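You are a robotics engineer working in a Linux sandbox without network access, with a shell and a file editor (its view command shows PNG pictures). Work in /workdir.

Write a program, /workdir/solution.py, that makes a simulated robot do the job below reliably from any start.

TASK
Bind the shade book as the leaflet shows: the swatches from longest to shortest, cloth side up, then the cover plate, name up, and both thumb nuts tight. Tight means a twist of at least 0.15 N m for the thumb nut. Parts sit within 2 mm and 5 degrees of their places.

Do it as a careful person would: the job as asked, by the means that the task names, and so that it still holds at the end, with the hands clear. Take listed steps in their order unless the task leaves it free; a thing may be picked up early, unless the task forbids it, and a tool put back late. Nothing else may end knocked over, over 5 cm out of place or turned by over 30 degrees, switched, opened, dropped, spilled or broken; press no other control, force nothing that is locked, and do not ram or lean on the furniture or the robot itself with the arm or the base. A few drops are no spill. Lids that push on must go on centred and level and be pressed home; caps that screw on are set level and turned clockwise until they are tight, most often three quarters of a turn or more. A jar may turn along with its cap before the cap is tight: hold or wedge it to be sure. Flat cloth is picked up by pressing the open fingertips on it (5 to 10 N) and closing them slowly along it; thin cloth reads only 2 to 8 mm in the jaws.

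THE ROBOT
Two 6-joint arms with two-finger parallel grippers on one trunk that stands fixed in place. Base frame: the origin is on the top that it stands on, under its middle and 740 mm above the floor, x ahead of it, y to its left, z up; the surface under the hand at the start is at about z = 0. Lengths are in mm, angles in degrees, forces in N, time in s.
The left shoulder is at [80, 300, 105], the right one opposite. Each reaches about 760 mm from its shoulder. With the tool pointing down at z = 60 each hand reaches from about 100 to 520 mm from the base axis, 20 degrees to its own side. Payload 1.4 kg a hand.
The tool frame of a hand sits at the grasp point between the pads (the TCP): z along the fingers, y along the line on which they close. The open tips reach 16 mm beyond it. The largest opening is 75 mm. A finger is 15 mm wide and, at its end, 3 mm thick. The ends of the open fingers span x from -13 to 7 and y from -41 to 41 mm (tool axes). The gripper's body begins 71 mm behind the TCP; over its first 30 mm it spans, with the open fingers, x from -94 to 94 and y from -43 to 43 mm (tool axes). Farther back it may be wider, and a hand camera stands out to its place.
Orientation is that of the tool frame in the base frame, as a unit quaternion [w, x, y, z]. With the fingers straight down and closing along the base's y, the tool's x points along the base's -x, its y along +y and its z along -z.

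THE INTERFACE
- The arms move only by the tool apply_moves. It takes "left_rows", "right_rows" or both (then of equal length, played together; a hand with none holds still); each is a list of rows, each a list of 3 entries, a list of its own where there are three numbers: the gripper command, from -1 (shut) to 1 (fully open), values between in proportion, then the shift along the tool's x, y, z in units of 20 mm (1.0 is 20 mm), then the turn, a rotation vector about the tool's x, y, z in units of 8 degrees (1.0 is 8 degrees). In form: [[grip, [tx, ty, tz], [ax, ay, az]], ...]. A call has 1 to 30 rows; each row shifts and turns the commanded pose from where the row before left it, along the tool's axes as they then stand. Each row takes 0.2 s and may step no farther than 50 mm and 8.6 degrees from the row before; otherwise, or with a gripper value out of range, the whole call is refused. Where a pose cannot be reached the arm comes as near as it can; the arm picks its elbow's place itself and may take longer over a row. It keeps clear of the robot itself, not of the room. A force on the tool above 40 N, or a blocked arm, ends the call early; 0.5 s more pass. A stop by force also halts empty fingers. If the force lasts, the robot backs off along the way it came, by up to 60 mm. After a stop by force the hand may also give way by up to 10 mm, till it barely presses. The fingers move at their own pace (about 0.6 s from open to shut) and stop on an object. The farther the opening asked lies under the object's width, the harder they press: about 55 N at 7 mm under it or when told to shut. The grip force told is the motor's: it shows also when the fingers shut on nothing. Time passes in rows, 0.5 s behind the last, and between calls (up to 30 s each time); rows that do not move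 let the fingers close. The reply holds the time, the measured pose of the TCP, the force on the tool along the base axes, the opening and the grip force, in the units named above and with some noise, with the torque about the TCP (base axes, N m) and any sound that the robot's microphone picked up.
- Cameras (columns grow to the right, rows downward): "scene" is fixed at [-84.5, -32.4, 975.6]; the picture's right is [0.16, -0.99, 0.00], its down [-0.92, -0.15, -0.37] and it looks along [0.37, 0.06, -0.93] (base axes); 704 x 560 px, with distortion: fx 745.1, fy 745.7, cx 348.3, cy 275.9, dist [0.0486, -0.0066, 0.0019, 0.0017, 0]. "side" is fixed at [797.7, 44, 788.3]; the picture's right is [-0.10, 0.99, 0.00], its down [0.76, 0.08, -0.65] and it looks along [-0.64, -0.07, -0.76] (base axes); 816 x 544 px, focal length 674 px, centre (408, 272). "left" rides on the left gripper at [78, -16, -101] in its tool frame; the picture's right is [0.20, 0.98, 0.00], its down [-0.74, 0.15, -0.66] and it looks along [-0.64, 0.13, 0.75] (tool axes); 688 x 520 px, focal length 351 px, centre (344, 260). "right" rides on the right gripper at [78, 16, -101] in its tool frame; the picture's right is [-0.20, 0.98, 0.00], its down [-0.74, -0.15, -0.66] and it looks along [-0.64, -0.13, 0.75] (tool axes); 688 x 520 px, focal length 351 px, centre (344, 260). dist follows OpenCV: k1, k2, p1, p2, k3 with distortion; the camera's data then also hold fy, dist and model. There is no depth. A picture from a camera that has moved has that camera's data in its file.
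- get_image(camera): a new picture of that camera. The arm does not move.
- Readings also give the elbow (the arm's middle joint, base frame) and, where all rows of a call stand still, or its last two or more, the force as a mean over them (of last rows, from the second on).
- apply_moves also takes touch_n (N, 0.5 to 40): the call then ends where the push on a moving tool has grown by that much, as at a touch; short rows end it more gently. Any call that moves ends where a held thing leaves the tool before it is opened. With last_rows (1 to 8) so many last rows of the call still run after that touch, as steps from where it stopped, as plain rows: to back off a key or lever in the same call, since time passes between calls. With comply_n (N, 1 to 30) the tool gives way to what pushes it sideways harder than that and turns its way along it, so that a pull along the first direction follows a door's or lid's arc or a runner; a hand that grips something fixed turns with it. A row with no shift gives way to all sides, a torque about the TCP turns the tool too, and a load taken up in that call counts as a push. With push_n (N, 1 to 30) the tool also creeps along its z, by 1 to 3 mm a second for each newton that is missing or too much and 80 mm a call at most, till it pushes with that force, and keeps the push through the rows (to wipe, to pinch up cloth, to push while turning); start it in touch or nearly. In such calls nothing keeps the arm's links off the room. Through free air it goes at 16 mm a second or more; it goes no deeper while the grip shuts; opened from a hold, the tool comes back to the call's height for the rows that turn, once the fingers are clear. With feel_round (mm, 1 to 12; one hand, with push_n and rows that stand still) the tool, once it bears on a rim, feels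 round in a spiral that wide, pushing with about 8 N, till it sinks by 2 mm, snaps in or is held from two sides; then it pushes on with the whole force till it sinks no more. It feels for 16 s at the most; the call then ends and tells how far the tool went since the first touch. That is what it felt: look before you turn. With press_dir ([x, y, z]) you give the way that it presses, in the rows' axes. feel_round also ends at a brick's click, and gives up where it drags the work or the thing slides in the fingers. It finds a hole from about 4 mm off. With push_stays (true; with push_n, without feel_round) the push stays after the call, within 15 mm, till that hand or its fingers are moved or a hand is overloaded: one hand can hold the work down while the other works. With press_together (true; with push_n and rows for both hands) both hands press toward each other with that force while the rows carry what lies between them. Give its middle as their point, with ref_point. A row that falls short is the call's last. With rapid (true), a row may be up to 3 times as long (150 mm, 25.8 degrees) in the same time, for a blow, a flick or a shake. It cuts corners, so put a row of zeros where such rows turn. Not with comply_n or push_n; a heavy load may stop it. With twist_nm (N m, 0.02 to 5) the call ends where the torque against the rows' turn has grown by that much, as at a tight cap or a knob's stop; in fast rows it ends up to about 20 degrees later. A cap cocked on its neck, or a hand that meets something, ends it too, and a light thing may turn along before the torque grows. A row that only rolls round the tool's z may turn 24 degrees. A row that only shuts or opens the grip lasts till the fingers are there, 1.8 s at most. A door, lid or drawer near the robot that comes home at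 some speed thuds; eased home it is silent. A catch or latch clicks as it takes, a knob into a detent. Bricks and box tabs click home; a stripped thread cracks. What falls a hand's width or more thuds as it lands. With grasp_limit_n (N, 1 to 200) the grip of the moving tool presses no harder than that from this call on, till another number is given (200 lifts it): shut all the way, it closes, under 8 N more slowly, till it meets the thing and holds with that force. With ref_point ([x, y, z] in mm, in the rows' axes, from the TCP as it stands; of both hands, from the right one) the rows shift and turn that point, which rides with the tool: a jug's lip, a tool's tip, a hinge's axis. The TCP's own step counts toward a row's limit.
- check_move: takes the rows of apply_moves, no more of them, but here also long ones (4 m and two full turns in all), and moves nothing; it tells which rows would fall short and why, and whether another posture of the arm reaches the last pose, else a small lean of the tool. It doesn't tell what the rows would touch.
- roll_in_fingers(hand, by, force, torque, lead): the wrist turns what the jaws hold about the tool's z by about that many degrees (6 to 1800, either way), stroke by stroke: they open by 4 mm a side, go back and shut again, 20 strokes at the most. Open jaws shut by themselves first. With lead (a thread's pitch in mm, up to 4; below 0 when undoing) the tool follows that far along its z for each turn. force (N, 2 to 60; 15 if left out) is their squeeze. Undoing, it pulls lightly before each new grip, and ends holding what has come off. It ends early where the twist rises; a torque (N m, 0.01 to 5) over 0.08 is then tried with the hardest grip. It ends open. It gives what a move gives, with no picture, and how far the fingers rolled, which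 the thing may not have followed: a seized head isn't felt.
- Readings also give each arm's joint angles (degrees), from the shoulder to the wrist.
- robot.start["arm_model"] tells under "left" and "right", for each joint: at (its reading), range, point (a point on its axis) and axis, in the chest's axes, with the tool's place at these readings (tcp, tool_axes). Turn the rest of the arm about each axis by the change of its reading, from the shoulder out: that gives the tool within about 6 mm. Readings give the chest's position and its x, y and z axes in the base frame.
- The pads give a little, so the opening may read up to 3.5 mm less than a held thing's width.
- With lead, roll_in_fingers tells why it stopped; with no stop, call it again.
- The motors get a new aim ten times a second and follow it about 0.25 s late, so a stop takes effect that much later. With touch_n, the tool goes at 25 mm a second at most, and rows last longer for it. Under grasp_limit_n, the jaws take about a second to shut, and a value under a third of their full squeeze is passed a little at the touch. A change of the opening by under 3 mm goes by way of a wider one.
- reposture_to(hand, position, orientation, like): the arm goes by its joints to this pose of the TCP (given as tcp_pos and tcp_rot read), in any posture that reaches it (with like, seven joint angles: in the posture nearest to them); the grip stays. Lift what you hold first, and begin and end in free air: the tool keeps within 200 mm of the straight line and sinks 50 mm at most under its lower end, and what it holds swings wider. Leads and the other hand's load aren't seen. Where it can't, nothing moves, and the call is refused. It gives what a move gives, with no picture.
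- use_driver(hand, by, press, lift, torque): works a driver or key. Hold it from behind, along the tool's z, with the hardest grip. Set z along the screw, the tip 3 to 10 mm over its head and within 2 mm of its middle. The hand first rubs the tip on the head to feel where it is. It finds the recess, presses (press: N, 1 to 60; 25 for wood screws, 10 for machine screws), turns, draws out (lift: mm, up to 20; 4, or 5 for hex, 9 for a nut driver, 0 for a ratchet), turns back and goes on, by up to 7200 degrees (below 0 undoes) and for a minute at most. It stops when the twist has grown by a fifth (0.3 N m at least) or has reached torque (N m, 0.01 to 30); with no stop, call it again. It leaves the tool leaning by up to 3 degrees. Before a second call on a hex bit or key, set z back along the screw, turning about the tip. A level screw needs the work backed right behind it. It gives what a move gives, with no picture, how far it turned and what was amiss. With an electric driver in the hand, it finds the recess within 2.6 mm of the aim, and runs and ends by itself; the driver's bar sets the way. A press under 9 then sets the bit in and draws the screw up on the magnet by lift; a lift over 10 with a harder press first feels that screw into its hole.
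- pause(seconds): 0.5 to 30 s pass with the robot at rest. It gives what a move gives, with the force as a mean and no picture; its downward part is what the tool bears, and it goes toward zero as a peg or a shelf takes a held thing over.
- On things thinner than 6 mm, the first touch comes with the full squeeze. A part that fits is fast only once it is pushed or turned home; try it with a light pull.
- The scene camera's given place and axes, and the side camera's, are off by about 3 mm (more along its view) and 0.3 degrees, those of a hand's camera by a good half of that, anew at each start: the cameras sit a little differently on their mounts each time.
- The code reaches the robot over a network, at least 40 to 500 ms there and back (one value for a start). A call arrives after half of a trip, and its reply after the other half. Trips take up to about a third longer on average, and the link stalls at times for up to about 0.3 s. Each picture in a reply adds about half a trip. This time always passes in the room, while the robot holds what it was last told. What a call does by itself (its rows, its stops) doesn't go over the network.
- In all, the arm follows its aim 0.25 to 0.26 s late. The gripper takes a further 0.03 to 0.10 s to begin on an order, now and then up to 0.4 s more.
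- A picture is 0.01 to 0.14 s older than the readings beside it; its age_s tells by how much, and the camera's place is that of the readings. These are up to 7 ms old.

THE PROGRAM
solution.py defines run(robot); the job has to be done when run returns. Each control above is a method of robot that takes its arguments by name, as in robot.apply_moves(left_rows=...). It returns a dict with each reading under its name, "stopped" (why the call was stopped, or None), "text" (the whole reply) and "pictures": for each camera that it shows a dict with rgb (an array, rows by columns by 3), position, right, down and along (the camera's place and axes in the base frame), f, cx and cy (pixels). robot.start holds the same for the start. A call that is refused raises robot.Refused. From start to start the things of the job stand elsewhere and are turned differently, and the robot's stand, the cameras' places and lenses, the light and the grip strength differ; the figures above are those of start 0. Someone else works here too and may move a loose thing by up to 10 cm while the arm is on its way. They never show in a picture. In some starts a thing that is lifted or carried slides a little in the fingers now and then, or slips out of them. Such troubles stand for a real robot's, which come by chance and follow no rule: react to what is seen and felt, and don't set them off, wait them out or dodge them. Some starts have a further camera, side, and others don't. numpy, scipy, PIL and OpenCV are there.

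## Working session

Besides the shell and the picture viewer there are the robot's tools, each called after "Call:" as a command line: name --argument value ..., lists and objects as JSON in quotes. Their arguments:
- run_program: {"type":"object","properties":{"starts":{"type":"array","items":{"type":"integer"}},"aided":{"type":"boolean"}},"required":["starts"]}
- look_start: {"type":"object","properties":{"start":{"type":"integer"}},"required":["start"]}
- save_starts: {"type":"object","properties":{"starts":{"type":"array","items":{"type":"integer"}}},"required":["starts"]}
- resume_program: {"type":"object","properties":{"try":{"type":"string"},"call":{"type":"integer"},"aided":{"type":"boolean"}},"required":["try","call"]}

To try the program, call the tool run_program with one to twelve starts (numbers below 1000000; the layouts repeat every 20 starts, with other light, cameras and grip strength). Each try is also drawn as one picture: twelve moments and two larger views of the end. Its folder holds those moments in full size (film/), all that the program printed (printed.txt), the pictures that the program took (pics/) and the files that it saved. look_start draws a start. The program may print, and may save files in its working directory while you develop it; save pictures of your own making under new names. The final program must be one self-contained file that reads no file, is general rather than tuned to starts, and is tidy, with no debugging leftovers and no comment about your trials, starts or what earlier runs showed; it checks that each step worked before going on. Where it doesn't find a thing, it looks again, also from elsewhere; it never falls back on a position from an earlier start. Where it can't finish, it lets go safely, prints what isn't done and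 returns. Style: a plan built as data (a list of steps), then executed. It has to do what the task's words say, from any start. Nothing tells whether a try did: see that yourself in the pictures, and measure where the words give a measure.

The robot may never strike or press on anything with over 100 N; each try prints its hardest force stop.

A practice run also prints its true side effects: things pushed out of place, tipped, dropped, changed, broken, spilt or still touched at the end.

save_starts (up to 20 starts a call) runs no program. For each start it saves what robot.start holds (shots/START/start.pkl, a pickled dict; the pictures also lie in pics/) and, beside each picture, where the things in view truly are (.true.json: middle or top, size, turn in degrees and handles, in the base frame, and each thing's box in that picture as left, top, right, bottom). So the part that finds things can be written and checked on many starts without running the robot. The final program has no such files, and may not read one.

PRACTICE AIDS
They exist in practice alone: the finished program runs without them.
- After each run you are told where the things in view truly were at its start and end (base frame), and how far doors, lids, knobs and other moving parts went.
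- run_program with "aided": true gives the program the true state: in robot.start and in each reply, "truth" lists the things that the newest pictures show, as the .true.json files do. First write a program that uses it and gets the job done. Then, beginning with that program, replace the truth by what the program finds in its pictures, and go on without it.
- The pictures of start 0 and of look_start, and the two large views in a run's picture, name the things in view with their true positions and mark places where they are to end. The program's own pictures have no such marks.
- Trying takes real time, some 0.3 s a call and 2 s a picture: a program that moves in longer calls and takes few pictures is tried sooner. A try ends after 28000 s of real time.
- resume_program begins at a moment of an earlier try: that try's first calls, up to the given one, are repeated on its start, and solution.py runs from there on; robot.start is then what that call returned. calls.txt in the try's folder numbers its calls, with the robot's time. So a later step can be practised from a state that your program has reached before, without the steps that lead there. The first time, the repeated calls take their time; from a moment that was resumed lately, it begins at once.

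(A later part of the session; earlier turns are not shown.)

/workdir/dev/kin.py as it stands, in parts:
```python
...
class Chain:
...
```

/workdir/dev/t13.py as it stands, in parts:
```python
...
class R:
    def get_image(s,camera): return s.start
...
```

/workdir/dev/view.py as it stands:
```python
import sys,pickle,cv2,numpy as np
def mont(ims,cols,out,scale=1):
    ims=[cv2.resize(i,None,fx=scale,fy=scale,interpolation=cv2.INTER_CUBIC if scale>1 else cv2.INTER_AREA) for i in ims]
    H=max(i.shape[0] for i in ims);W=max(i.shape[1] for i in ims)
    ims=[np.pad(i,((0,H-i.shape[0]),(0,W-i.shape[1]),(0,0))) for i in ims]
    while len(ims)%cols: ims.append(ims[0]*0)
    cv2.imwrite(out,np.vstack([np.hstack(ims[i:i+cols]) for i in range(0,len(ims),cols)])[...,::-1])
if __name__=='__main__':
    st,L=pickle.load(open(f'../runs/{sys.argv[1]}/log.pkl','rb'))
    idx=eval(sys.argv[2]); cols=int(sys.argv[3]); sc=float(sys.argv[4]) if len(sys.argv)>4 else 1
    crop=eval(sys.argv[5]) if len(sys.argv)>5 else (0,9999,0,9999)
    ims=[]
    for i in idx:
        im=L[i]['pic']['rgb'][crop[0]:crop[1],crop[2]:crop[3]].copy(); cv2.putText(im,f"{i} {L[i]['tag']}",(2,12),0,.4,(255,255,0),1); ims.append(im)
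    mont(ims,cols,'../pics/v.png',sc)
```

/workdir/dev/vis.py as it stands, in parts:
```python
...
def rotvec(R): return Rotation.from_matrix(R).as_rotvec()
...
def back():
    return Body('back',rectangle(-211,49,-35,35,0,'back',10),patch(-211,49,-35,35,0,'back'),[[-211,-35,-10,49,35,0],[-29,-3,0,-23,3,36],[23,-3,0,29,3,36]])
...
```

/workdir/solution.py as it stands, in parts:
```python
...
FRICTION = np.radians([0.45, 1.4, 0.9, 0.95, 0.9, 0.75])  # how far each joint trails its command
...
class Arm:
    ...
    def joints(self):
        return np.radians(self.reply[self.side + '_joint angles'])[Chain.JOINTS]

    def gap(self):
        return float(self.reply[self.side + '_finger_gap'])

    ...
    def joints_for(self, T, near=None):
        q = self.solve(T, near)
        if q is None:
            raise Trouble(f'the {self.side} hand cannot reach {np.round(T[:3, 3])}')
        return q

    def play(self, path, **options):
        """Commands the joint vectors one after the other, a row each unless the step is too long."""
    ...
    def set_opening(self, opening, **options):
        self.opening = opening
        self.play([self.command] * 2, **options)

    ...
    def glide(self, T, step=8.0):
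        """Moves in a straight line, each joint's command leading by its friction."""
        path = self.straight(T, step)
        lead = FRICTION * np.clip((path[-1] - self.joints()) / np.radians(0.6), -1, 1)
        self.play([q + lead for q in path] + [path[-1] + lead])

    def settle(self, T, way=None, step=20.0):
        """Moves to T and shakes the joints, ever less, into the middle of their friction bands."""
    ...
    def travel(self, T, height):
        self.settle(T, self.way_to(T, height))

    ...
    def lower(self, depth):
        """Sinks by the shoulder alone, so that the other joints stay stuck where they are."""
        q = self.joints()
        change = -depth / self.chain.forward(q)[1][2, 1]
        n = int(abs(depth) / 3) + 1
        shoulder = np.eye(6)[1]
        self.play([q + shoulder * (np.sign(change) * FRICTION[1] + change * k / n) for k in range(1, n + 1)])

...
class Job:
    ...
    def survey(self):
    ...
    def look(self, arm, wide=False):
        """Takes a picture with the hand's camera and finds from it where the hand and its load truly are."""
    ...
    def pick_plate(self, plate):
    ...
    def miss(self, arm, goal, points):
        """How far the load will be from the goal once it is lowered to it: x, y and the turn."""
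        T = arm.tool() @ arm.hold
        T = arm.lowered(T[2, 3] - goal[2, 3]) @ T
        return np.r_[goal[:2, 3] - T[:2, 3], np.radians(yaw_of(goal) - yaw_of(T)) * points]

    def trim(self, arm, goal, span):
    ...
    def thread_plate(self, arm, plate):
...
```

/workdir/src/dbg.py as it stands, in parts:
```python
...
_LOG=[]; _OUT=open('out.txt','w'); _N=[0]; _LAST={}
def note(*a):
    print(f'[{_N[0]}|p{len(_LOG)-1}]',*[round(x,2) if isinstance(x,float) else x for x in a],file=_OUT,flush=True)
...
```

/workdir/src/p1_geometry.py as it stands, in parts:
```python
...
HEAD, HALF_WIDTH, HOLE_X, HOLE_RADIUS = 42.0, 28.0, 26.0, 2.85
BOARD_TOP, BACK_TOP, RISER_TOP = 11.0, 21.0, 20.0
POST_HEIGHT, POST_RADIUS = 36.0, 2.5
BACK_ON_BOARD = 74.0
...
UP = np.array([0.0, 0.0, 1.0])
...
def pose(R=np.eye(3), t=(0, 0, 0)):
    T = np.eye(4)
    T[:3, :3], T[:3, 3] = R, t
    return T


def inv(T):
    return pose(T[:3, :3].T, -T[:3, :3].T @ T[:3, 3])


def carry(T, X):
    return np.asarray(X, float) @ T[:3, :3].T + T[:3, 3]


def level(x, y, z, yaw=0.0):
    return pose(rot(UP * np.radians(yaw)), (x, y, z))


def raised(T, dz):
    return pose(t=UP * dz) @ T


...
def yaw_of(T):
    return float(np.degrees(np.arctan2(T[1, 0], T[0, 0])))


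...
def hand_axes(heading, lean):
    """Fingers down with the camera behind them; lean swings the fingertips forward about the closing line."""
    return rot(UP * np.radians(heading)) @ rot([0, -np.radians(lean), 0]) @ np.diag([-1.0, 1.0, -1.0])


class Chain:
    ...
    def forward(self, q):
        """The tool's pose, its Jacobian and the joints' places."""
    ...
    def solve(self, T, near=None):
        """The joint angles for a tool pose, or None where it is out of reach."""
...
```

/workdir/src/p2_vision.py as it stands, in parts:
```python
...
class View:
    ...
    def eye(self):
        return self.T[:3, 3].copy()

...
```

View /workdir/pics/v.png

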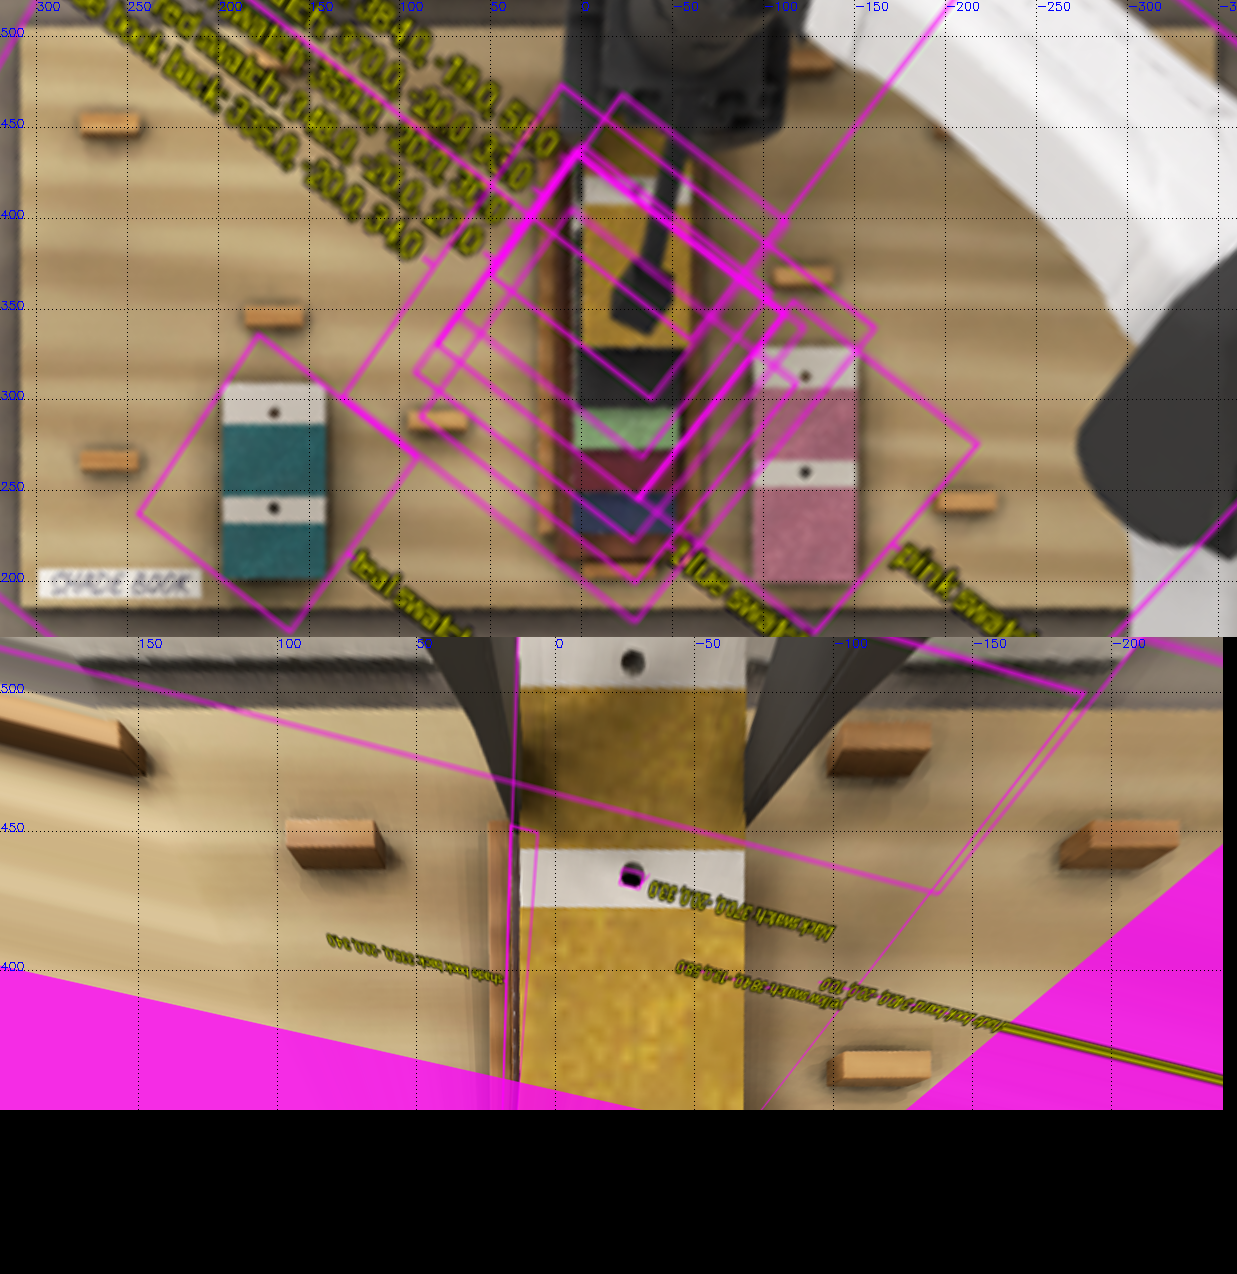

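```bash
cd /workdir/src; sed -i 's/BOARD_TOP, BACK_TOP, RISER_TOP = 11.0, 21.0, 20.0/BOARD_TOP, BACK_TOP, RISER_TOP = 11.0, 23.0, 20.0/; s/POST_HEIGHT, POST_RADIUS = 36.0, 2.5/POST_HEIGHT, POST_RADIUS = 34.0, 2.5/' p1_geometry.py
python3 - <<'EOF'
import pickle,numpy as np
np.set_printoptions(precision=1,suppress=True,linewidth=200)
s=pickle.load(open('/workdir/shots/4/start.pkl','rb'))
m=s['arm_model']['right']
for k in m: print(k,np.array(m[k]).tolist())
EOF
cat > ../dev/e5.py <<'EOF'


def run(robot):
    job = Job(robot)
    job.survey()
    r = robot.get_image(camera='side')
    truth = _LOG[0]['truth'] + (r.get('truth') or [])
    things = [t for t in (truth if isinstance(truth, list) else truth['things'])]
    note(things)
    board = [t for t in things if 'board' in t['name']][0]
    G = job.board.T @ inv(level(*board['centre'][:2], 11))
    nuts = []
    for t in things:
        if 'nut' in t['name'] and all(np.linalg.norm(np.subtract(t['centre'], n['centre'])) > 5 for n in nuts):
            nuts.append(t)
    note('G', G)
    arm = job.arms[0]
    if len([n for n in nuts if n['tilt'] < 5]) == 2:
        plate = job.plates['blue']
        job.thread_plate(job.pick_plate(plate), plate)
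        for x, y, z in ((60, -190, 50), (-20, -170, 60), (70, -60, 80)):
            arm.travel(pose(hand_axes(10, 15), carry(job.board.T, [x, y, z])), 100)
            job.look(arm, wide=True)
    for t in nuts:
        c = carry(G, t['centre'])
        d = c[:2] - arm.chain.foot
        bearing = np.degrees(np.arctan2(d[1], d[0]))
        for h, turn, lean in ((70, 0, 0), (30, 0, 0), (30, 60, 10), (30, -60, 10)):
            try:
                arm.opening = 50
                arm.travel(pose(hand_axes(bearing + turn, lean), c + UP * (h + 10)), 60 if h == 30 else 100)
                job.look(arm, wide=True)
                note('nut', c, t['tilt'], h, turn, lean)
            except Trouble as e:
                note('skip', c, h, turn, e)
    t = max(nuts, key=lambda t: t['centre'][0])
    if t['tilt'] < 5:
        c = carry(G, t['centre'])
        d = c[:2] - arm.chain.foot
        bearing = np.degrees(np.arctan2(d[1], d[0]))
        R = hand_axes(bearing, 18)
        tool = pose(R, c + UP * 2 - R @ [0, 0, 9])
        arm.travel(raised(tool, 22), 60)
        job.look(arm, wide=True)
        arm.settle(raised(tool, 22))
        job.look(arm)
        arm.glide(tool, 5)
        job.look(arm)
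        hold = inv(arm.tool()) @ level(*c, bearing)
        hold[1, 3] = 0
        arm.set_opening(0)
        note('gap', arm.gap(), hold)
        job.look(arm)
        post = carry(job.back.T, [-HOLE_X, 0, POST_HEIGHT])
        d = post[:2] - arm.chain.foot
        bearing = np.degrees(np.arctan2(d[1], d[0]))
        goal = level(*(post + UP * 7), bearing)
        arm.travel(raised(goal, 20) @ inv(hold), 90)
        job.look(arm, wide=True)
        arm.settle(raised(goal, 14) @ inv(hold))
        job.look(arm)
        arm.lower(8)
        job.look(arm)
        arm.hold = hold
        job.trim(arm, goal, 0.0)
        job.look(arm)
        job.trim(arm, goal, 0.0)
        note('miss', job.miss(arm, goal, 0.0))
        arm.lower(14)
        job.look(arm)
        note('nut at', (inv(goal) @ arm.tool() @ hold)[:3, 3])
        for k in range(4):
            z = (arm.tool() @ hold)[2, 3]
            for a0, a1, opening in ((0 if k == 0 else 45, -45, 0), (-45, 45, 36)):
                arm.set_opening(opening)
                q, path = arm.joints(), []
                for a in np.linspace(a0, a1, 13):
                    q = arm.joints_for(level(*goal[:2, 3], z - (1 if opening == 0 else 0), bearing + a) @ inv(hold), q)
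                    path.append(q)
                path = np.array(path)
                lead = FRICTION * np.clip(np.gradient(path, axis=0) / np.radians(0.15), -1, 1)
                arm.play(list(path + lead))
                note('stroke', opening, arm.gap(), (inv(goal) @ arm.tool() @ hold)[:3, 3], yaw_of(arm.tool() @ hold) - bearing, arm.reply['right_ft_force'], arm.reply['right_ft_torque'])
                job.look(arm)
EOF
cat > ../dev/build.sh <<'EOF'
#!/bin/bash
cd /workdir/src; cat p[0-9]_*.py $1 dbg.py > ../solution.py; python3 -c "import ast;ast.parse(open('../solution.py').read())"
EOF
chmod +x ../dev/build.sh; ../dev/build.sh ../dev/e5.py; grep -o "truth.\{0,200\}" ../runs/004_start4/solution.py | head; head -c 600 ../runs/004_start4/printed.txt
```

```text
at [0.65, 25.87, 0.0, 73.72, 81.54, 89.37, 0.94]
range [[-148.0, 173.0], [-88.0, 118.0], [0.0, 0.0], [2.0, 175.0], [-88.0, 88.0], [2.0, 178.0], [-118.0, 118.0]]
point [[60.0, -300.0, -40.9], [80.0, -299.7, 0.0], [80.0, -299.7, 0.0], [195.2, -298.4, 237.6], [446.7, -295.6, 255.9], [484.8, -295.1, 181.2], [444.6, -295.2, 146.7]]
axis [[0.0, 0.0, 1.0], [-0.0114, 0.9999, 0.0], [0.0, 0.0, 0.0], [-0.0114, 0.9999, 0.0], [-0.0114, 0.9999, 0.0], [-0.9997, -0.0114, 0.0197], [-0.0198, 0.0107, -0.9997]]
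slides [False, False, False, False, False, False, False]
tcp [398.0, -293.6, 16.6]
tool_axes [[-0.9998, 0.005, 0.0199], [0.0053, 0.9999, 0.0106], [-0.0198, 0.0107, -0.9997]]
truth=r.get('truth')))
truth']}
right 2.5 [360.  -67.4 102.5] [-6.9 -2.7  1.3] [0.5 1.1 1.4] [ 41.6  17.8  88.5  62.7 111.6  62.3] [-2.7, -3.4, -1.6] 75.1 0.1 None
right 4.5 [ 410.4 -144.1  118.7] [-0.6  1.5 -3.2] [-0.5  0.7 -1. ] [ 26.7  10.   96.4  48.4 102.1  22.8] [4.3, 2.0, 1.7] 75.1 0.1 None
right 6.7 [392.9   0.2 127.5] [-2.6  0.9  1.8] [ 1.3 -0.2  1.1] [ 44.7  35.8  56.1  77.5 110.5  65.2] [-4.5, -5.0, -2.8] 75.1 0.0 None
right 9.6 [ 293.9 -205.5  115.2] [ 0.8  1.7 -1. ] [-0.6  0.  -0.7] [ 22.8  -8.1 113.4  61.9  99.1  32.4] [1.9, 2.4, 1.2] 75.1 0.0 None
right 12.0 [266.2 -34.3 116.6] [-3.3 -4.5 -3.5] [-0.1  1.   0.6
```

```bash
cd /workdir; python3 - <<'EOF'
import json
for s in (0,19,4):
    for cam in ('scene','side'):
        T=json.load(open(f'shots/{s}/pics/000_{cam}.true.json'))['things']
        print(s,cam,[(t['centre'],t['tilt']) for t in T if 'nut' in t['name']])
EOF
sed -i "s/    truth = _LOG\[0\]\['truth'\] + (r.get('truth') or \[\])/    f = lambda t: t['things'] if isinstance(t, dict) else list(t or [])\n    truth = f(_LOG[0]['truth']) + f(r.get('truth')) + f(robot.start.get('truth'))/" dev/e5.py; dev/build.sh ../dev/e5.py; grep -n "truth = " solution.py
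```

```text
0 scene [([132.0, -217.0, 18.0], 0), ([282.0, -314.0, 12.0], 90)]
0 side [([132.0, -217.0, 18.0], 0), ([282.0, -314.0, 12.0], 90)]
19 scene [([185.0, -214.0, 18.0], 0), ([315.0, -259.0, 11.0], 51)]
19 side [([185.0, -214.0, 18.0], 0), ([315.0, -259.0, 11.0], 51)]
4 scene [([182.0, -365.0, 7.0], 0), ([279.0, -370.0, 7.0], 0)]
4 side [([182.0, -365.0, 7.0], 0), ([279.0, -370.0, 7.0], 0)]
825:    truth = f(_LOG[0]['truth']) + f(r.get('truth')) + f(robot.start.get('truth'))
```

Call:
run_program --starts '[4,0,19]' --aided true

```text
start 4: the program ran to its end; ended at 216 s after 102 calls; force stops 0; side effects: none; picture: runs/008_start4/film.png
truly, at the start (base frame, mm): blue swatch middle [337.0, -210.0, 22.0], turned -90.0 degrees; red swatch middle [348.0, 260.0, 22.0], turned -90.0 degrees; green swatch middle [359.0, 80.0, 22.0], turned -90.0 degrees; black swatch middle [405.0, 170.0, 22.0], turned -90.0 degrees; yellow swatch middle [416.0, -120.0, 22.0], turned -90.0 degrees; pink swatch middle [256.0, -120.0, 22.0], turned -90.0 degrees; teal swatch middle [247.0, 170.0, 22.0], turned -90.0 degrees; cover plate middle [424.0, -300.0, 22.0], turned -90.0 degrees; thumb nut middle [182.0, -365.0, 7.0], turned -58.0 degrees; thumb nut middle [279.0, -370.0, 7.0], turned -141.0 degrees; shade book back middle [335.0, -20.0, 34.0], turned -90.0 degrees; shade book board middle [340.0, -20.0, 10.0], turned -90.0 degrees; shade book leaflet middle [623.0, -19.0, 133.0], turned -90.0 degrees
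truly, at the end (base frame, mm): blue swatch middle [337.0, -20.0, 25.0], turned -90.0 degrees; red swatch middle [348.0, 260.0, 22.0], turned -90.0 degrees; green swatch middle [359.0, 80.0, 22.0], turned -90.0 degrees; black swatch middle [405.0, 170.0, 22.0], turned -90.0 degrees; yellow swatch middle [416.0, -120.0, 22.0], turned -90.0 degrees; pink swatch middle [256.0, -120.0, 22.0], turned -90.0 degrees; teal swatch middle [247.0, 170.0, 22.0], turned -90.0 degrees; cover plate middle [424.0, -300.0, 22.0], turned -90.0 degrees; thumb nut middle [182.0, -365.0, 7.0], turned -58.0 degrees; thumb nut middle [290.0, -363.0, 7.0], turned -156.0 degrees; shade book back middle [335.0, -20.0, 34.0], turned -90.0 degrees; shade book board middle [340.0, -20.0, 10.0], turned -90.0 degrees; shade book leaflet middle [623.0, -19.0, 133.0], turned -90.0 degrees

start 0: the program ran to its end; ended at 69 s after 22 calls; force stops 0; side effects: none; picture: runs/008_start0/film.png
truly, at the start (base frame, mm): blue swatch middle [287.0, -160.0, 22.0], turned -90.0 degrees; red swatch middle [298.0, 310.0, 22.0], turned -90.0 degrees; green swatch middle [309.0, 130.0, 22.0], turned -90.0 degrees; black swatch middle [355.0, 220.0, 22.0], turned -90.0 degrees; yellow swatch middle [366.0, -70.0, 22.0], turned -90.0 degrees; pink swatch middle [206.0, -70.0, 22.0], turned -90.0 degrees; teal swatch middle [197.0, 220.0, 22.0], turned -90.0 degrees; cover plate middle [374.0, -250.0, 22.0], turned -90.0 degrees; thumb nut middle [132.0, -217.0, 18.0], turned 0.0 degrees; thumb nut middle [282.0, -314.0, 12.0], turned 176.0 degrees; shade book leaflet middle [572.0, 47.0, 133.0], turned -90.0 degrees; shade book back middle [285.0, 30.0, 34.0], turned -90.0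 degrees; shade book board middle [290.0, 30.0, 10.0], turned -90.0 degrees
truly, at the end (base frame, mm): blue swatch middle [287.0, -160.0, 22.0], turned -90.0 degrees; red swatch middle [298.0, 310.0, 22.0], turned -90.0 degrees; green swatch middle [309.0, 130.0, 22.0], turned -90.0 degrees; black swatch middle [355.0, 220.0, 22.0], turned -90.0 degrees; yellow swatch middle [366.0, -70.0, 22.0], turned -90.0 degrees; pink swatch middle [206.0, -70.0, 22.0], turned -90.0 degrees; teal swatch middle [197.0, 220.0, 22.0], turned -90.0 degrees; cover plate middle [374.0, -250.0, 22.0], turned -90.0 degrees; thumb nut middle [132.0, -217.0, 18.0], turned 0.0 degrees; thumb nut middle [282.0, -314.0, 12.0], turned 176.0 degrees; shade book back middle [285.0, 30.0, 34.0], turned -90.0 degrees; shade book board middle [290.0, 30.0, 10.0], turned -90.0 degrees

start 19: the program ran to its end; ended at 72 s after 21 calls; force stops 0; side effects: none; picture: runs/008_start19/film.png
truly, at the start (base frame, mm): blue swatch middle [337.0, -110.0, 22.0], turned -90.0 degrees; red swatch middle [348.0, 360.0, 22.0], turned -90.0 degrees; green swatch middle [359.0, 180.0, 22.0], turned -90.0 degrees; black swatch middle [405.0, 270.0, 22.0], turned -90.0 degrees; yellow swatch middle [416.0, -20.0, 22.0], turned -90.0 degrees; pink swatch middle [256.0, -20.0, 22.0], turned -90.0 degrees; teal swatch middle [247.0, 270.0, 22.0], turned -90.0 degrees; cover plate middle [424.0, -200.0, 22.0], turned -90.0 degrees; thumb nut middle [185.0, -214.0, 18.0], turned 94.0 degrees; thumb nut middle [315.0, -259.0, 11.0], turned 28.0 degrees; shade book back middle [335.0, 80.0, 34.0], turned -90.0 degrees; shade book board middle [340.0, 80.0, 10.0], turned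 -90.0 degrees; shade book leaflet middle [625.0, 75.0, 133.0], turned -90.0 degrees
truly, at the end (base frame, mm): blue swatch middle [337.0, -110.0, 22.0], turned -90.0 degrees; red swatch middle [348.0, 360.0, 22.0], turned -90.0 degrees; green swatch middle [359.0, 180.0, 22.0], turned -90.0 degrees; black swatch middle [405.0, 270.0, 22.0], turned -90.0 degrees; yellow swatch middle [416.0, -20.0, 22.0], turned -90.0 degrees; pink swatch middle [256.0, -20.0, 22.0], turned -90.0 degrees; teal swatch middle [247.0, 270.0, 22.0], turned -90.0 degrees; cover plate middle [424.0, -200.0, 22.0], turned -90.0 degrees; thumb nut middle [185.0, -214.0, 18.0], turned 94.0 degrees; thumb nut middle [315.0, -259.0, 11.0], turned 28.0 degrees; shade book back middle [335.0, 80.0, 34.0], turned -90.0 degrees; shade book board middle [340.0, 80.0, 10.0], turned -90.0 degrees
```

```bash
cd /workdir/runs; for d in 008*; do echo $d; tail -1 $d/out.txt; ls -l --time-style=full-iso $d/out.txt $d/solution.py; done; cut -c1-260 008_start4/out.txt
```

```text
008_start0
[22|p9] real 61.93 sim 68.2
-rw-r--r-- 1 agent agent  6690 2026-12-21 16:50:37.551544956 +0000 008_start0/out.txt
-rw-r--r-- 1 agent agent 44033 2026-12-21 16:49:29.115645928 +0000 008_start0/solution.py
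008_start19
[21|p9] real 62.22 sim 71.5
-rw-r--r-- 1 agent agent  6575 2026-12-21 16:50:37.595544959 +0000 008_start19/out.txt
-rw-r--r-- 1 agent agent 44033 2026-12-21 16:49:29.589810787 +0000 008_start19/solution.py
008_start4
[102|p39] real 158.43 sim 215.8
-rw-r--r-- 1 agent agent 12524 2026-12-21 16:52:13.871550682 +0000 008_start4/out.txt
-rw-r--r-- 1 agent agent 44033 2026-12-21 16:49:29.985177556 +0000 008_start4/solution.py
[4|p1] [{'name': 'blue swatch', 'centre': [337.0, -210.0, 22.0], 'size': [56.0, 238.0, 3.0], 'yaw': -90.0, 'tilt': 0, 'foot_top_z': [20.0, 23.0]}, {'name': 'red swatch', 'centre': [348.0, 260.0, 22.0], 'size': [56.0, 216.0, 3.0], 'yaw': -90.0, 'tilt': 0, 'foot
[4|p1] G [[ 1.    0.    0.    7.26]
 [-0.    1.    0.    0.48]
 [ 0.    0.    1.    0.  ]
 [ 0.    0.    0.    1.  ]]
[6|p2]   look r tool [ 414.6 -215.9   77.5] d [ 5.  -4.2 -1.7] turn [-0.2  1.5 -1.3] boa40/40 bac1/3 blu126/126 yel107/111 cov35/39
[8|p3]   look r tool [ 412.5 -211.    53.6] d [-0.4  0.9 -0.1] turn [-0.3  1.5 -1.1] boa34/34 bac1/2 blu130/131 yel82/86 cov29/31
[11|p4]   look r tool [ 414.8 -209.7   31.1] d [0.1 0.4 0.4] turn [-0.5  1.3 -1.2] boa16/16 yel82/82 cov29/32 held (110, 111) [-5.6 -0.3  7.8] [ -1.2 -14.3  -0.3] gap 54.7
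[13|p5]   look r tool [ 414.6 -209.9   53.5] d [ 0.  -0.5 -1.6] turn [-0.4  1.6 -1.2] boa23/23 bac0/2 yel110/110 cov47/48 held (109, 111) [-4.9 -0.3  7.5] [ -1.1 -14.5  -0.3] gap 54.7
[15|p6]   look r tool [418.9 -25.   84.4] d [ 2.1 -3.7 -0.9] turn [-1.4  0.9 -1.1] boa34/34 gre96/98 bla6/9 yel125/135 cov3/3 held (107, 111) [-5.4 -0.1  7.8] [ -1.3 -14.3  -0.4] gap 54.7
[15|p6] hover [-2.28  5.57 -0.08] 17.61 [-0.78 -1.03  0.07]
[17|p7]   look r tool [417.  -18.   79.1] d [-0.2  0.6 -0.6] turn [-1.5  1.  -1.1] boa31/31 gre105/105 bla11/19 yel116/130 held (105, 111) [-5.  -0.2  7.6] [ -1.3 -14.3  -0.3] gap 54.7
[17|p7] hover [-0.22 -1.95  0.04] 12.69 [ 0.92 -1.34 -0.18]
[24|p8]   look r tool [416.5 -20.1  74.3] d [-0.  -0.   0.1] turn [-1.5  1.  -1.2] boa32/32 bac18/21 gre105/105 bla7/11 yel111/125 held (104, 111) [-5.1 -0.3  7.6] [ -1.4 -14.4  -0.3] gap 54.7
[24|p8] hover [0.05 0.09 0.03] 7.68 [-0.07 -0.83 -0.18]
[26|p9]   look r tool [415.4 -20.9  57.6] d [0.  0.1 1.3] turn [-1.5  0.9 -1.2] boa30/30 bac8/19 pos29/42 gre99/99 bla2/2 yel96/103 held (102, 111) [-5.1 -0.3  7.7] [ -1.1 -14.4  -0.3] gap 54.7
[26|p9] in [-0.86 -0.61 -9.22] [-1.54  0.99 -0.21]
[28|p10]   look r tool [415.5 -20.3  39.8] d [-0.4 -0.1 -1.5] turn [-1.7  1.  -1.1] boa34/34 bac7/16 pos49/50 gre92/94 bla1/1 yel82/86 held (100, 111) [-5.  -0.6  7.6] [ -1.2 -14.3  -0.4] gap 54.7
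[28|p10] down [-0.77  0.5   6.19] [-0.08  0.17  0.04]
[31|p11]   look r tool [415.7 -19.  102.3] d [-0.   0.2  0.2] turn [-1.6  1.  -1.2] boa47/47 bac45/67 pos41/50 blu64/93 gre96/97 bla32/42 yel119/137 cov3/3
[31|p11] placed (94, 94) [-0.71  0.28 -0.1 ] [-0.08 -0.27 -0.06]
[33|p12]   look r tool [ 404.3 -206.4   62.8] d [-1.9  3.5  2.6] turn [-0.5  1.4 -1.2] boa40/40 bac8/13 blu24/24 yel95/95 cov48/51
[35|p13]   look r tool [ 328.  -191.9   68.8] d [ 0.5 -1.6 -0.9] turn [-0.8  1.3 -1.2] boa37/37 bac0/10 pos16/25 blu56/56 gre6/6 yel80/87 pin59/59 cov26/26
[37|p14]   look r tool [417.1 -86.   88.9] d [ 1.  -2.2 -0.8] turn [-1.2  1.1 -1.3] boa43/43 bac7/35 pos20/25 blu80/80 gre57/57 bla1/1 yel123/123 cov5/5
[40|p15]   look r tool [ 189.3 -361.6   85. ] d [ 0.2 -0.   0.5] turn [ 0.2  0.3 -1.9] boa6/11 cov0/23
[40|p15] nut [ 188.63 -364.83    7.  ] 0 70 0 0
[42|p16]   look r tool [ 191.4 -362.5   74.3] d [0.3 0.4 0.6] turn [ 0.8  0.4 -1.7] boa6/11 cov2/24
[42|p16] nut [ 188.63 -364.83    7.  ] 0 30 0 0
[44|p17]   look r tool [ 192.1 -362.8   74.6] d [ 0.3 -0.   0.5] turn [ 0.9  0.6 -1.8] boa6/11 cov2/24
[44|p17] nut [ 188.63 -364.83    7.  ] 0 30 60 10
[46|p18]   look r tool [ 203.8 -356.4   41.2] d [18.   7.9 -1. ] turn [ 7.  -5.1  3.2] boa19/29
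[46|p18] nut [ 188.63 -364.83    7.  ] 0 30 -60 10
[48|p19]   look r tool [ 286.4 -370.3   84.4] d [-0.1 -0.4 -0.1] turn [ 6.9 -5.1  3.1] boa1/19 cov1/21
[48|p19] nut [ 285.63 -370.      7.  ] 0 70 0 0
[50|p20]   look r tool [ 285.1 -372.    48. ] d [-0.1 -2.6  0.7] turn [ 6.4 -5.8  0.2] boa10/15 cov1/21
[50|p20] nut [ 285.63 -370.      7.  ] 0 30 0 0
[52|p21]   look r tool [ 284.8 -370.5   46.1] d [-0.3 -0.  -0.8] turn [ 5.9 -5.4  0.2] boa0/7 blu0/2 pin3/46 cov0/19
[52|p21] nut [ 285.63 -370.      7.  ] 0 30 60 10
[55|p22]   look r tool [ 273.  -368.6   50.5] d [-12.4   2.1   3.4] turn [ 9.1  0.6 -0.8] boa29/32
[55|p22] nut [ 285.63 -370.      7.  ] 0 30 -60 10
[57|p23]   look r tool [ 283.8 -370.    40.2] d [ 0.1 -0.5 -0.6] turn [ 9.  1. -1.] boa10/17 cov1/27
[59|p24]   look r tool [ 283.8 -368.2   40. ] d [ 0.   0.6 -0.1] turn [ 9.   1.  -0.9] boa11/18 cov0/21
[61|p25]   look r tool [ 282.6 -368.    30.6] d [-0.1  0.1 -0.3] turn [ 8.9  1.  -1.1] boa11/18 cov0/15
[62|p25] gap 0.1 [[-0.95 -0.   -0.3   3.72]
 [-0.    1.    0.    0.  ]
 [ 0.3   0.   -0.95 23.56]
 [ 0.    0.    0.    1.  ]]
[63|p26]   look r tool [ 290.1 -349.3   26.6] d [ 0.3 -0.  -0.4] turn [ 9.   0.9 -1.2] boa14/21 cov24/55
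[66|p27]   look r tool [387.2 -32.8  99.5] d [-5.5 -9.3 -2.6] turn [-1.7  0.9 -1.3] boa31/31 bac2/43 pos23/25 blu86/88 red90/98 gre141/141 bla103/134 yel124/124
[68|p28]   look r tool [390.9 -23.7  98.1] d [-0.1  0.5 -1. ] turn [-1.7  1.1 -1.2] boa30/31 bac9/41 pos45/50 blu91/92 red106/119 gre145/145 bla126/160 yel120/120
[70|p29]   look r tool [390.9 -23.9  92.4] d [-0.2  0.1  0.9] turn [-1.6  1.  -1.2] boa28/28 bac6/39 pos38/38 blu87/88 red102/117 gre144/144 bla124/158 yel121/121
[75|p30]   look r tool [393.9 -22.8  93.1] d [ 0.7 -1.1 -0.8] turn [-1.6  1.2 -1.3] boa29/29 bac7/40 pos43/46 blu89/90 red102/116 gre144/144 bla122/154 yel118/118
[76|p30] miss [-0.02 -0.25 -0.  ]
[78|p31]   look r tool [392.9 -21.8  84.6] d [-0.1  0.   0.9] turn [-1.6  1.  -1.3] boa25/26 bac6/39 pos31/33 blu87/87 red98/115 gre139/139 bla117/150 yel115/115
[78|p31] nut at [-0.04  0.43 -3.09]
[80|p31] stroke 0 0.1 [-0.12 -1.43 -3.47] -44.26 [-3.9, -4.6, -1.9] [0.06, 0.0, 0.03]
[81|p32]   look r tool [393.2 -19.8  83.6] d [ 0.8  1.3 -0.5] turn [-1.5  0.9 -1.1] boa45/45 bac58/70 pos24/25 blu94/94 gre111/111 bla11/20 yel139/150 pin9/9 cov25/26
[83|p32] stroke 36 36.2 [ 1.2   2.63 -1.54] 43.49 [-4.7, -3.6, -1.6] [-0.03, -0.08, -0.04]
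[84|p33]   look r tool [393.  -21.8  86.7] d [-1.  -0.7  0.7] turn [-1.7  1.  -1.6] boa52/53 bac15/68 pos36/50 blu110/122 red65/72 gre119/120 bla65/77 yel17/17 tea105/111
[86|p33] stroke 0 0.1 [-0.31  0.29  0.53] -43.11 [-3.4, -4.5, -1.9] [0.02, -0.01, 0.06]
[87|p34]   look r tool [392.2 -19.1  87.2] d [ 1.2  0.9 -0.9] turn [-1.5  0.9 -0.8] boa46/46 bac52/70 pos25/25 blu95/95 gre112/112 bla24/33 yel143/151 pin9/9 cov24/24
[89|p34] stroke 36 36.0 [0.66 2.62 1.36] 43.56 [-5.1, -3.7, -2.3] [0.0, -0.04, -0.02]
[90|p35]   look r tool [392.4 -22.2  89.6] d [-1.2 -0.7  0.7] turn [-1.7  1.  -1.6] boa53/54 bac15/68 pos36/50 blu115/123 red66/73 gre119/119 bla63/79 yel17/17 tea106/112
[92|p35] stroke 0 0.2 [-0.06 -0.04  2.48] -44.13 [-4.1, -5.6, -2.4] [0.08, 0.02, 0.09]
[93|p36]   look r tool [392.4 -19.6  89.6] d [ 0.8  0.5 -0.5] turn [-1.5  1.  -1. ] boa46/46 bac54/70 pos25/25 blu99/99 gre111/111 bla22/30 yel138/151 pin9/9 cov26/26
[95|p36] stroke 36 36.0 [0.57 2.59 4.09] 43.47 [-5.1, -4.1, -1.5] [-0.03, -0.02, -0.03]
[96|p37]   look r tool [392.4 -22.2  92.2] d [-1.2 -0.7  0.5] turn [-1.8  1.1 -1.6] boa52/54 bac6/68 pos34/50 blu108/122 red64/73 gre119/119 bla63/78 yel14/14 tea105/112
[98|p37] stroke 0 0.0 [ 0.37 -0.36  5.12] -43.27 [-3.5, -5.0, -2.3] [0.06, -0.01, 0.02]
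[99|p38]   look r tool [393.5 -19.   92.2] d [ 1.4  1.  -0.5] turn [-1.4  0.9 -0.9] boa47/47 bac53/71 pos25/25 blu101/101 gre110/110 bla23/32 yel140/151 pin10/10 cov25/25
[101|p38] stroke 36 36.1 [0.   3.12 5.81] 43.6 [-6.4, -2.8, -2.9] [-0.02, -0.05, -0.09]
[102|p39]   look r tool [391.6 -21.9  94.3] d [-1.1 -0.4  0.9] turn [-1.7  1.  -1.5] boa54/55 bac13/69 pos40/50 blu116/123 red65/76 gre123/124 bla64/78 yel15/15 tea105/112
[102|p39] real 158.43 sim 215.8
```

```bash
cd /workdir/dev; cat > lg.py <<'EOF'
import pickle,json,time,sys,glob,os
import cv2, numpy as np
from view import mont
np.set_printoptions(precision=2,suppress=True,linewidth=220)
def load(run):
    d=f'/workdir/runs/{run}'; _,L=pickle.load(open(d+'/log.pkl','rb'))
    F=sorted(f for f in glob.glob(d+'/pics/*.png'))
    for l in L: l['file']=None
    by={os.path.basename(f)[:-4]:f for f in F}
    for i,l in enumerate(L):
        l['file']=by.get(f"{int(l['tag']):03d}_{l['cam']}")
    return L
def img(l): return cv2.imread(l['file'])[...,::-1].copy()
def pic(l): return dict(l['pic'],rgb=img(l))
if __name__=='__main__':
    L=load(sys.argv[1]); idx=eval(sys.argv[2]); cols=int(sys.argv[3]); sc=float(sys.argv[4]) if len(sys.argv)>4 else 1
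    crop=eval(sys.argv[5]) if len(sys.argv)>5 else (0,9999,0,9999)
    ims=[]
    for i in idx:
        im=img(L[i])[crop[0]:crop[1],crop[2]:crop[3]].copy(); cv2.putText(im,f"p{i}",(2,12),0,.45,(255,0,255),1); ims.append(im)
    mont(ims,cols,'/workdir/pics/v.png',sc)
EOF
ls ../runs/008_start4/pics | head -20; python3 -c "
import pickle
_,L=pickle.load(open('../runs/008_start4/log.pkl','rb')); print([(l['tag'],l['cam']) for l in L[:8]])"
```

```text
000_left.json
000_left.png
000_right.json
000_right.png
000_scene.json
000_scene.png
000_side.json
000_side.png
004_scene.json
004_scene.png
005_side.json
005_side.png
009_right.json
009_right.png
011_right.json
011_right.png
015_right.json
015_right.png
017_right.json
017_right.png
[('3', 'scene'), ('4', 'side'), ('6', 'right'), ('8', 'right'), ('11', 'right'), ('13', 'right'), ('15', 'right'), ('17', 'right')]
```

```bash
cd /workdir/dev; python3 - <<'EOF'
import re
s=open('lg.py').read()
s=s.replace('''    by={os.path.basename(f)[:-4]:f for f in F}
    for i,l in enumerate(L):
        l['file']=by.get(f"{int(l['tag']):03d}_{l['cam']}")''','''    F=sorted((f for f in F if not os.path.basename(f).startswith('000')),key=lambda f:int(os.path.basename(f).split('_')[0]))
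    F=F[len(F)-len(L):] if len(F)>len(L) else F
    for l,f in zip(L,F):
        assert l['cam'] in os.path.basename(f),(l['tag'],f); l['file']=f''')
open('lg.py','w').write(s)
EOF
python3 lg.py 008_start4 "[12,13,15,16,18,19,20,22,25]" 3 0.75
```

```text
(no output)
```

View /workdir/pics/v.png

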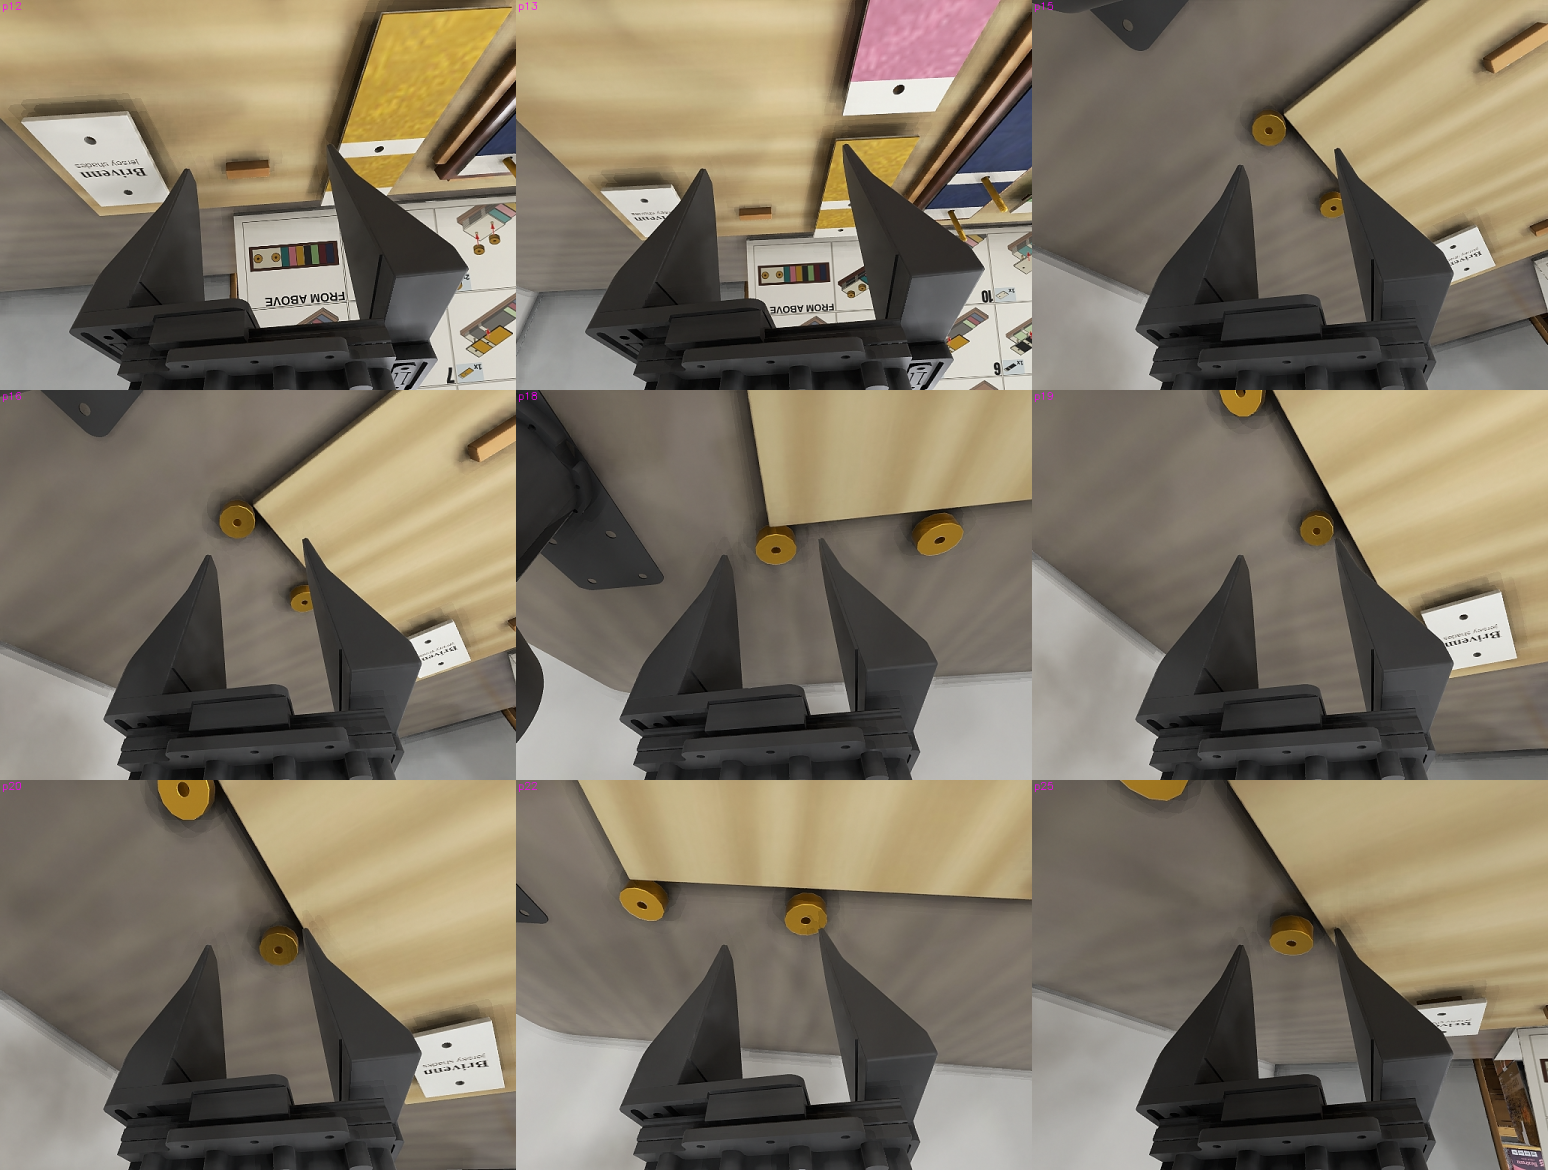

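```bash
cd /workdir/dev; cat > u2.py <<'EOF'
from lg import *
exec(''.join(open(f'../src/{n}.py').read() for n in('p1_geometry','p2_vision')))
from scipy.optimize import least_squares
st=pickle.load(open('../shots/4/start.pkl','rb'))
for side in('right','left'):
    ch=Chain(st['arm_model'][side],np.array(st['chest position']))
    D=[]
    for run,bad in(('007_start4',[55,56,57,58]),('008_start4',range(15,27))):
        _,L=pickle.load(open(f'../runs/{run}/log.pkl','rb'))
        for i,l in enumerate(L):
            if l['cam']==side and 'tool' in l and i not in bad:
                r=l['r']; q=np.radians(r[side+'_joint angles'])[Chain.JOINTS]
                w,x,y,z=r[side+'_tcp_rot']; R=pose(Rotation.from_quat([x,y,z,w]).as_matrix(),r[side+'_tcp_pos'])
                D.append((q,R,l['tool'],run[:3]+f':{i}'))
    def design(q,R):
        T,J,P=ch.forward(q)
        # gravity moments
        pts=[(P[1]+P[2])/2,(P[2]+P[3])/2,P[4],(P[5]+T[:3,3])/2]; m=[1.5,1.0,0.5,0.9]; first=[1,2,3,5]
        tau=np.array([sum(mm*np.cross(p-P[j],-UP)@J[3:,j] for p,mm,f in zip(pts,m,first) if f>=j) for j in range(6)])/100
        Jw=np.zeros((6,3)); Jw[:3]=np.eye(3)
        Jm=np.zeros((6,3)); Jm[3:]=T[:3,:3]
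        return J,J*tau,Jw,Jm,tau
    Y=np.array([np.r_[t[:3,3]-R[:3,3],rotvec(t[:3,:3]@R[:3,:3].T)] for q,R,t,_ in D]); W=np.array([1,1,1,150,150,150])
    for name,cols in(('offs',[0,2]),('offs+mount',[0,2,3]),('offs+mount+sag',[0,1,2,3])):
        A=np.array([np.hstack([design(q,R)[c] for c in cols]) for q,R,_,_ in D])
        pr=np.concatenate([[np.full(6,.03),np.full(6,.005),np.array([8,8,1.]),np.full(3,.004)][c] for c in cols])
        AA=(A*W[None,:,None]).reshape(-1,A.shape[2]); x=np.linalg.solve(AA.T@AA+np.diag(1/pr**2),AA.T@(Y*W).ravel())
        res=Y-A@x; print(side,name,len(D),'rms',res[:,:3].std(0),np.degrees(res[:,3:].std(0)),'x',np.where(pr<.5,np.degrees(x),x))
    print(design(*D[0][:2])[4])
    if side=='right':
        for d,r in list(zip(D,res))[::3]: print(d[3],np.degrees(d[0]).round(),r[:3],np.degrees(r[3:]))
EOF
python3 u2.py
```

```text
right offs 43 rms [0.35 0.92 0.93] [0.26 0.12 0.17] x [ 0.06  0.21  0.21  1.42  0.68  1.15 11.39 -1.89 -0.56]
right offs+mount 43 rms [0.34 0.84 0.88] [0.27 0.15 0.17] x [ 0.01  0.31  0.09  1.62  0.54  1.22 11.69 -1.79 -0.38  0.07 -0.24 -0.11]
right offs+mount+sag 43 rms [0.4  0.57 0.57] [0.22 0.18 0.17] x [ 0.29 -1.97  0.07  1.08  0.69  1.34  0.    0.15  0.24 -0.03  0.06  0.01 14.95 -1.76 -0.85  0.06 -0.02  0.03]
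[ 0.    7.66  5.18  0.44 -0.01  0.  ]
007:1 [14. 17. 94. 56. 94. 14.] [ 0.41 -0.49  0.47] [ 0.54  0.19 -0.01]
007:4 [ 15.  16. 101.  48.  93.  14.] [ 0.08  0.8  -0.64] [0.29 0.29 0.02]
007:7 [ 40.  37.  64.  66. 100.  38.] [-0.05  0.07 -0.34] [-0.07 -0.11 -0.02]
007:10 [ 40.  38.  64.  66. 100.  38.] [ 0.21 -0.44 -0.68] [-0.08 -0.08 -0.07]
007:13 [ 40.  38.  58.  72. 100.  38.] [-0.13  0.19 -0.38] [-0.09 -0.1  -0.15]
007:53 [26. 31. 85. 49. 95. 24.] [-0.21  0.23  1.95] [ 0.1  -0.19 -0.14]
008:3 [ 15.  16. 101.  48.  93.  13.] [0.09 0.37 0.43] [0.41 0.2  0.14]
008:6 [ 39.  38.  62.  68. 101.  37.] [-0.42 -0.51  0.19] [ 0.08 -0.14  0.06]
008:9 [ 40.  40.  65.  65. 100.  38.] [-0.4   0.46  0.8 ] [ 0.   -0.15  0.  ]
008:12 [ 15.  14. 102.  48.  90.   4.] [-0.07  0.97  0.39] [0.24 0.09 0.04]
008:27 [44. 34. 65. 70. 98.  1.] [-0.8  -0.95 -0.82] [-0.26  0.05 -0.11]
008:30 [41. 29. 74. 58. 89. -0.] [ 0.44 -1.39 -0.49] [-0.19 -0.08 -0.06]
008:33 [ 40.  30.  74.  61.  77. -43.] [ 0.64 -0.2   0.45] [-0.11 -0.38 -0.42]
008:36 [ 42.  30.  74.  62. 102.  44.] [ 0.13 -0.31 -0.34] [-0.16  0.01  0.16]
008:39 [ 40.  29.  73.  63.  77. -43.] [0.5  0.25 0.72] [-0.11 -0.42 -0.33]
left offs 37 rms [0.45 0.81 0.8 ] [0.17 0.11 0.14] x [-0.43  0.41 -0.54 -1.99 -0.28 -0.79 -5.   -0.53  0.28]
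left offs+mount 37 rms [0.45 0.63 0.64] [0.09 0.1  0.14] x [-0.59  0.72 -0.99 -1.35 -0.51 -0.81 -4.55 -1.6   0.81  0.17 -0.6   0.02]
left offs+mount+sag 37 rms [0.42 0.52 0.44] [0.1  0.12 0.14] x [-0.04 -1.29 -0.32 -1.88 -0.07 -0.33  0.    0.11  0.12 -0.03 -0.04 -0.   -0.76 -0.28  0.22  0.28 -0.23  0.  ]
[ 0.    6.87  5.35  0.63 -0.01  0.  ]
```

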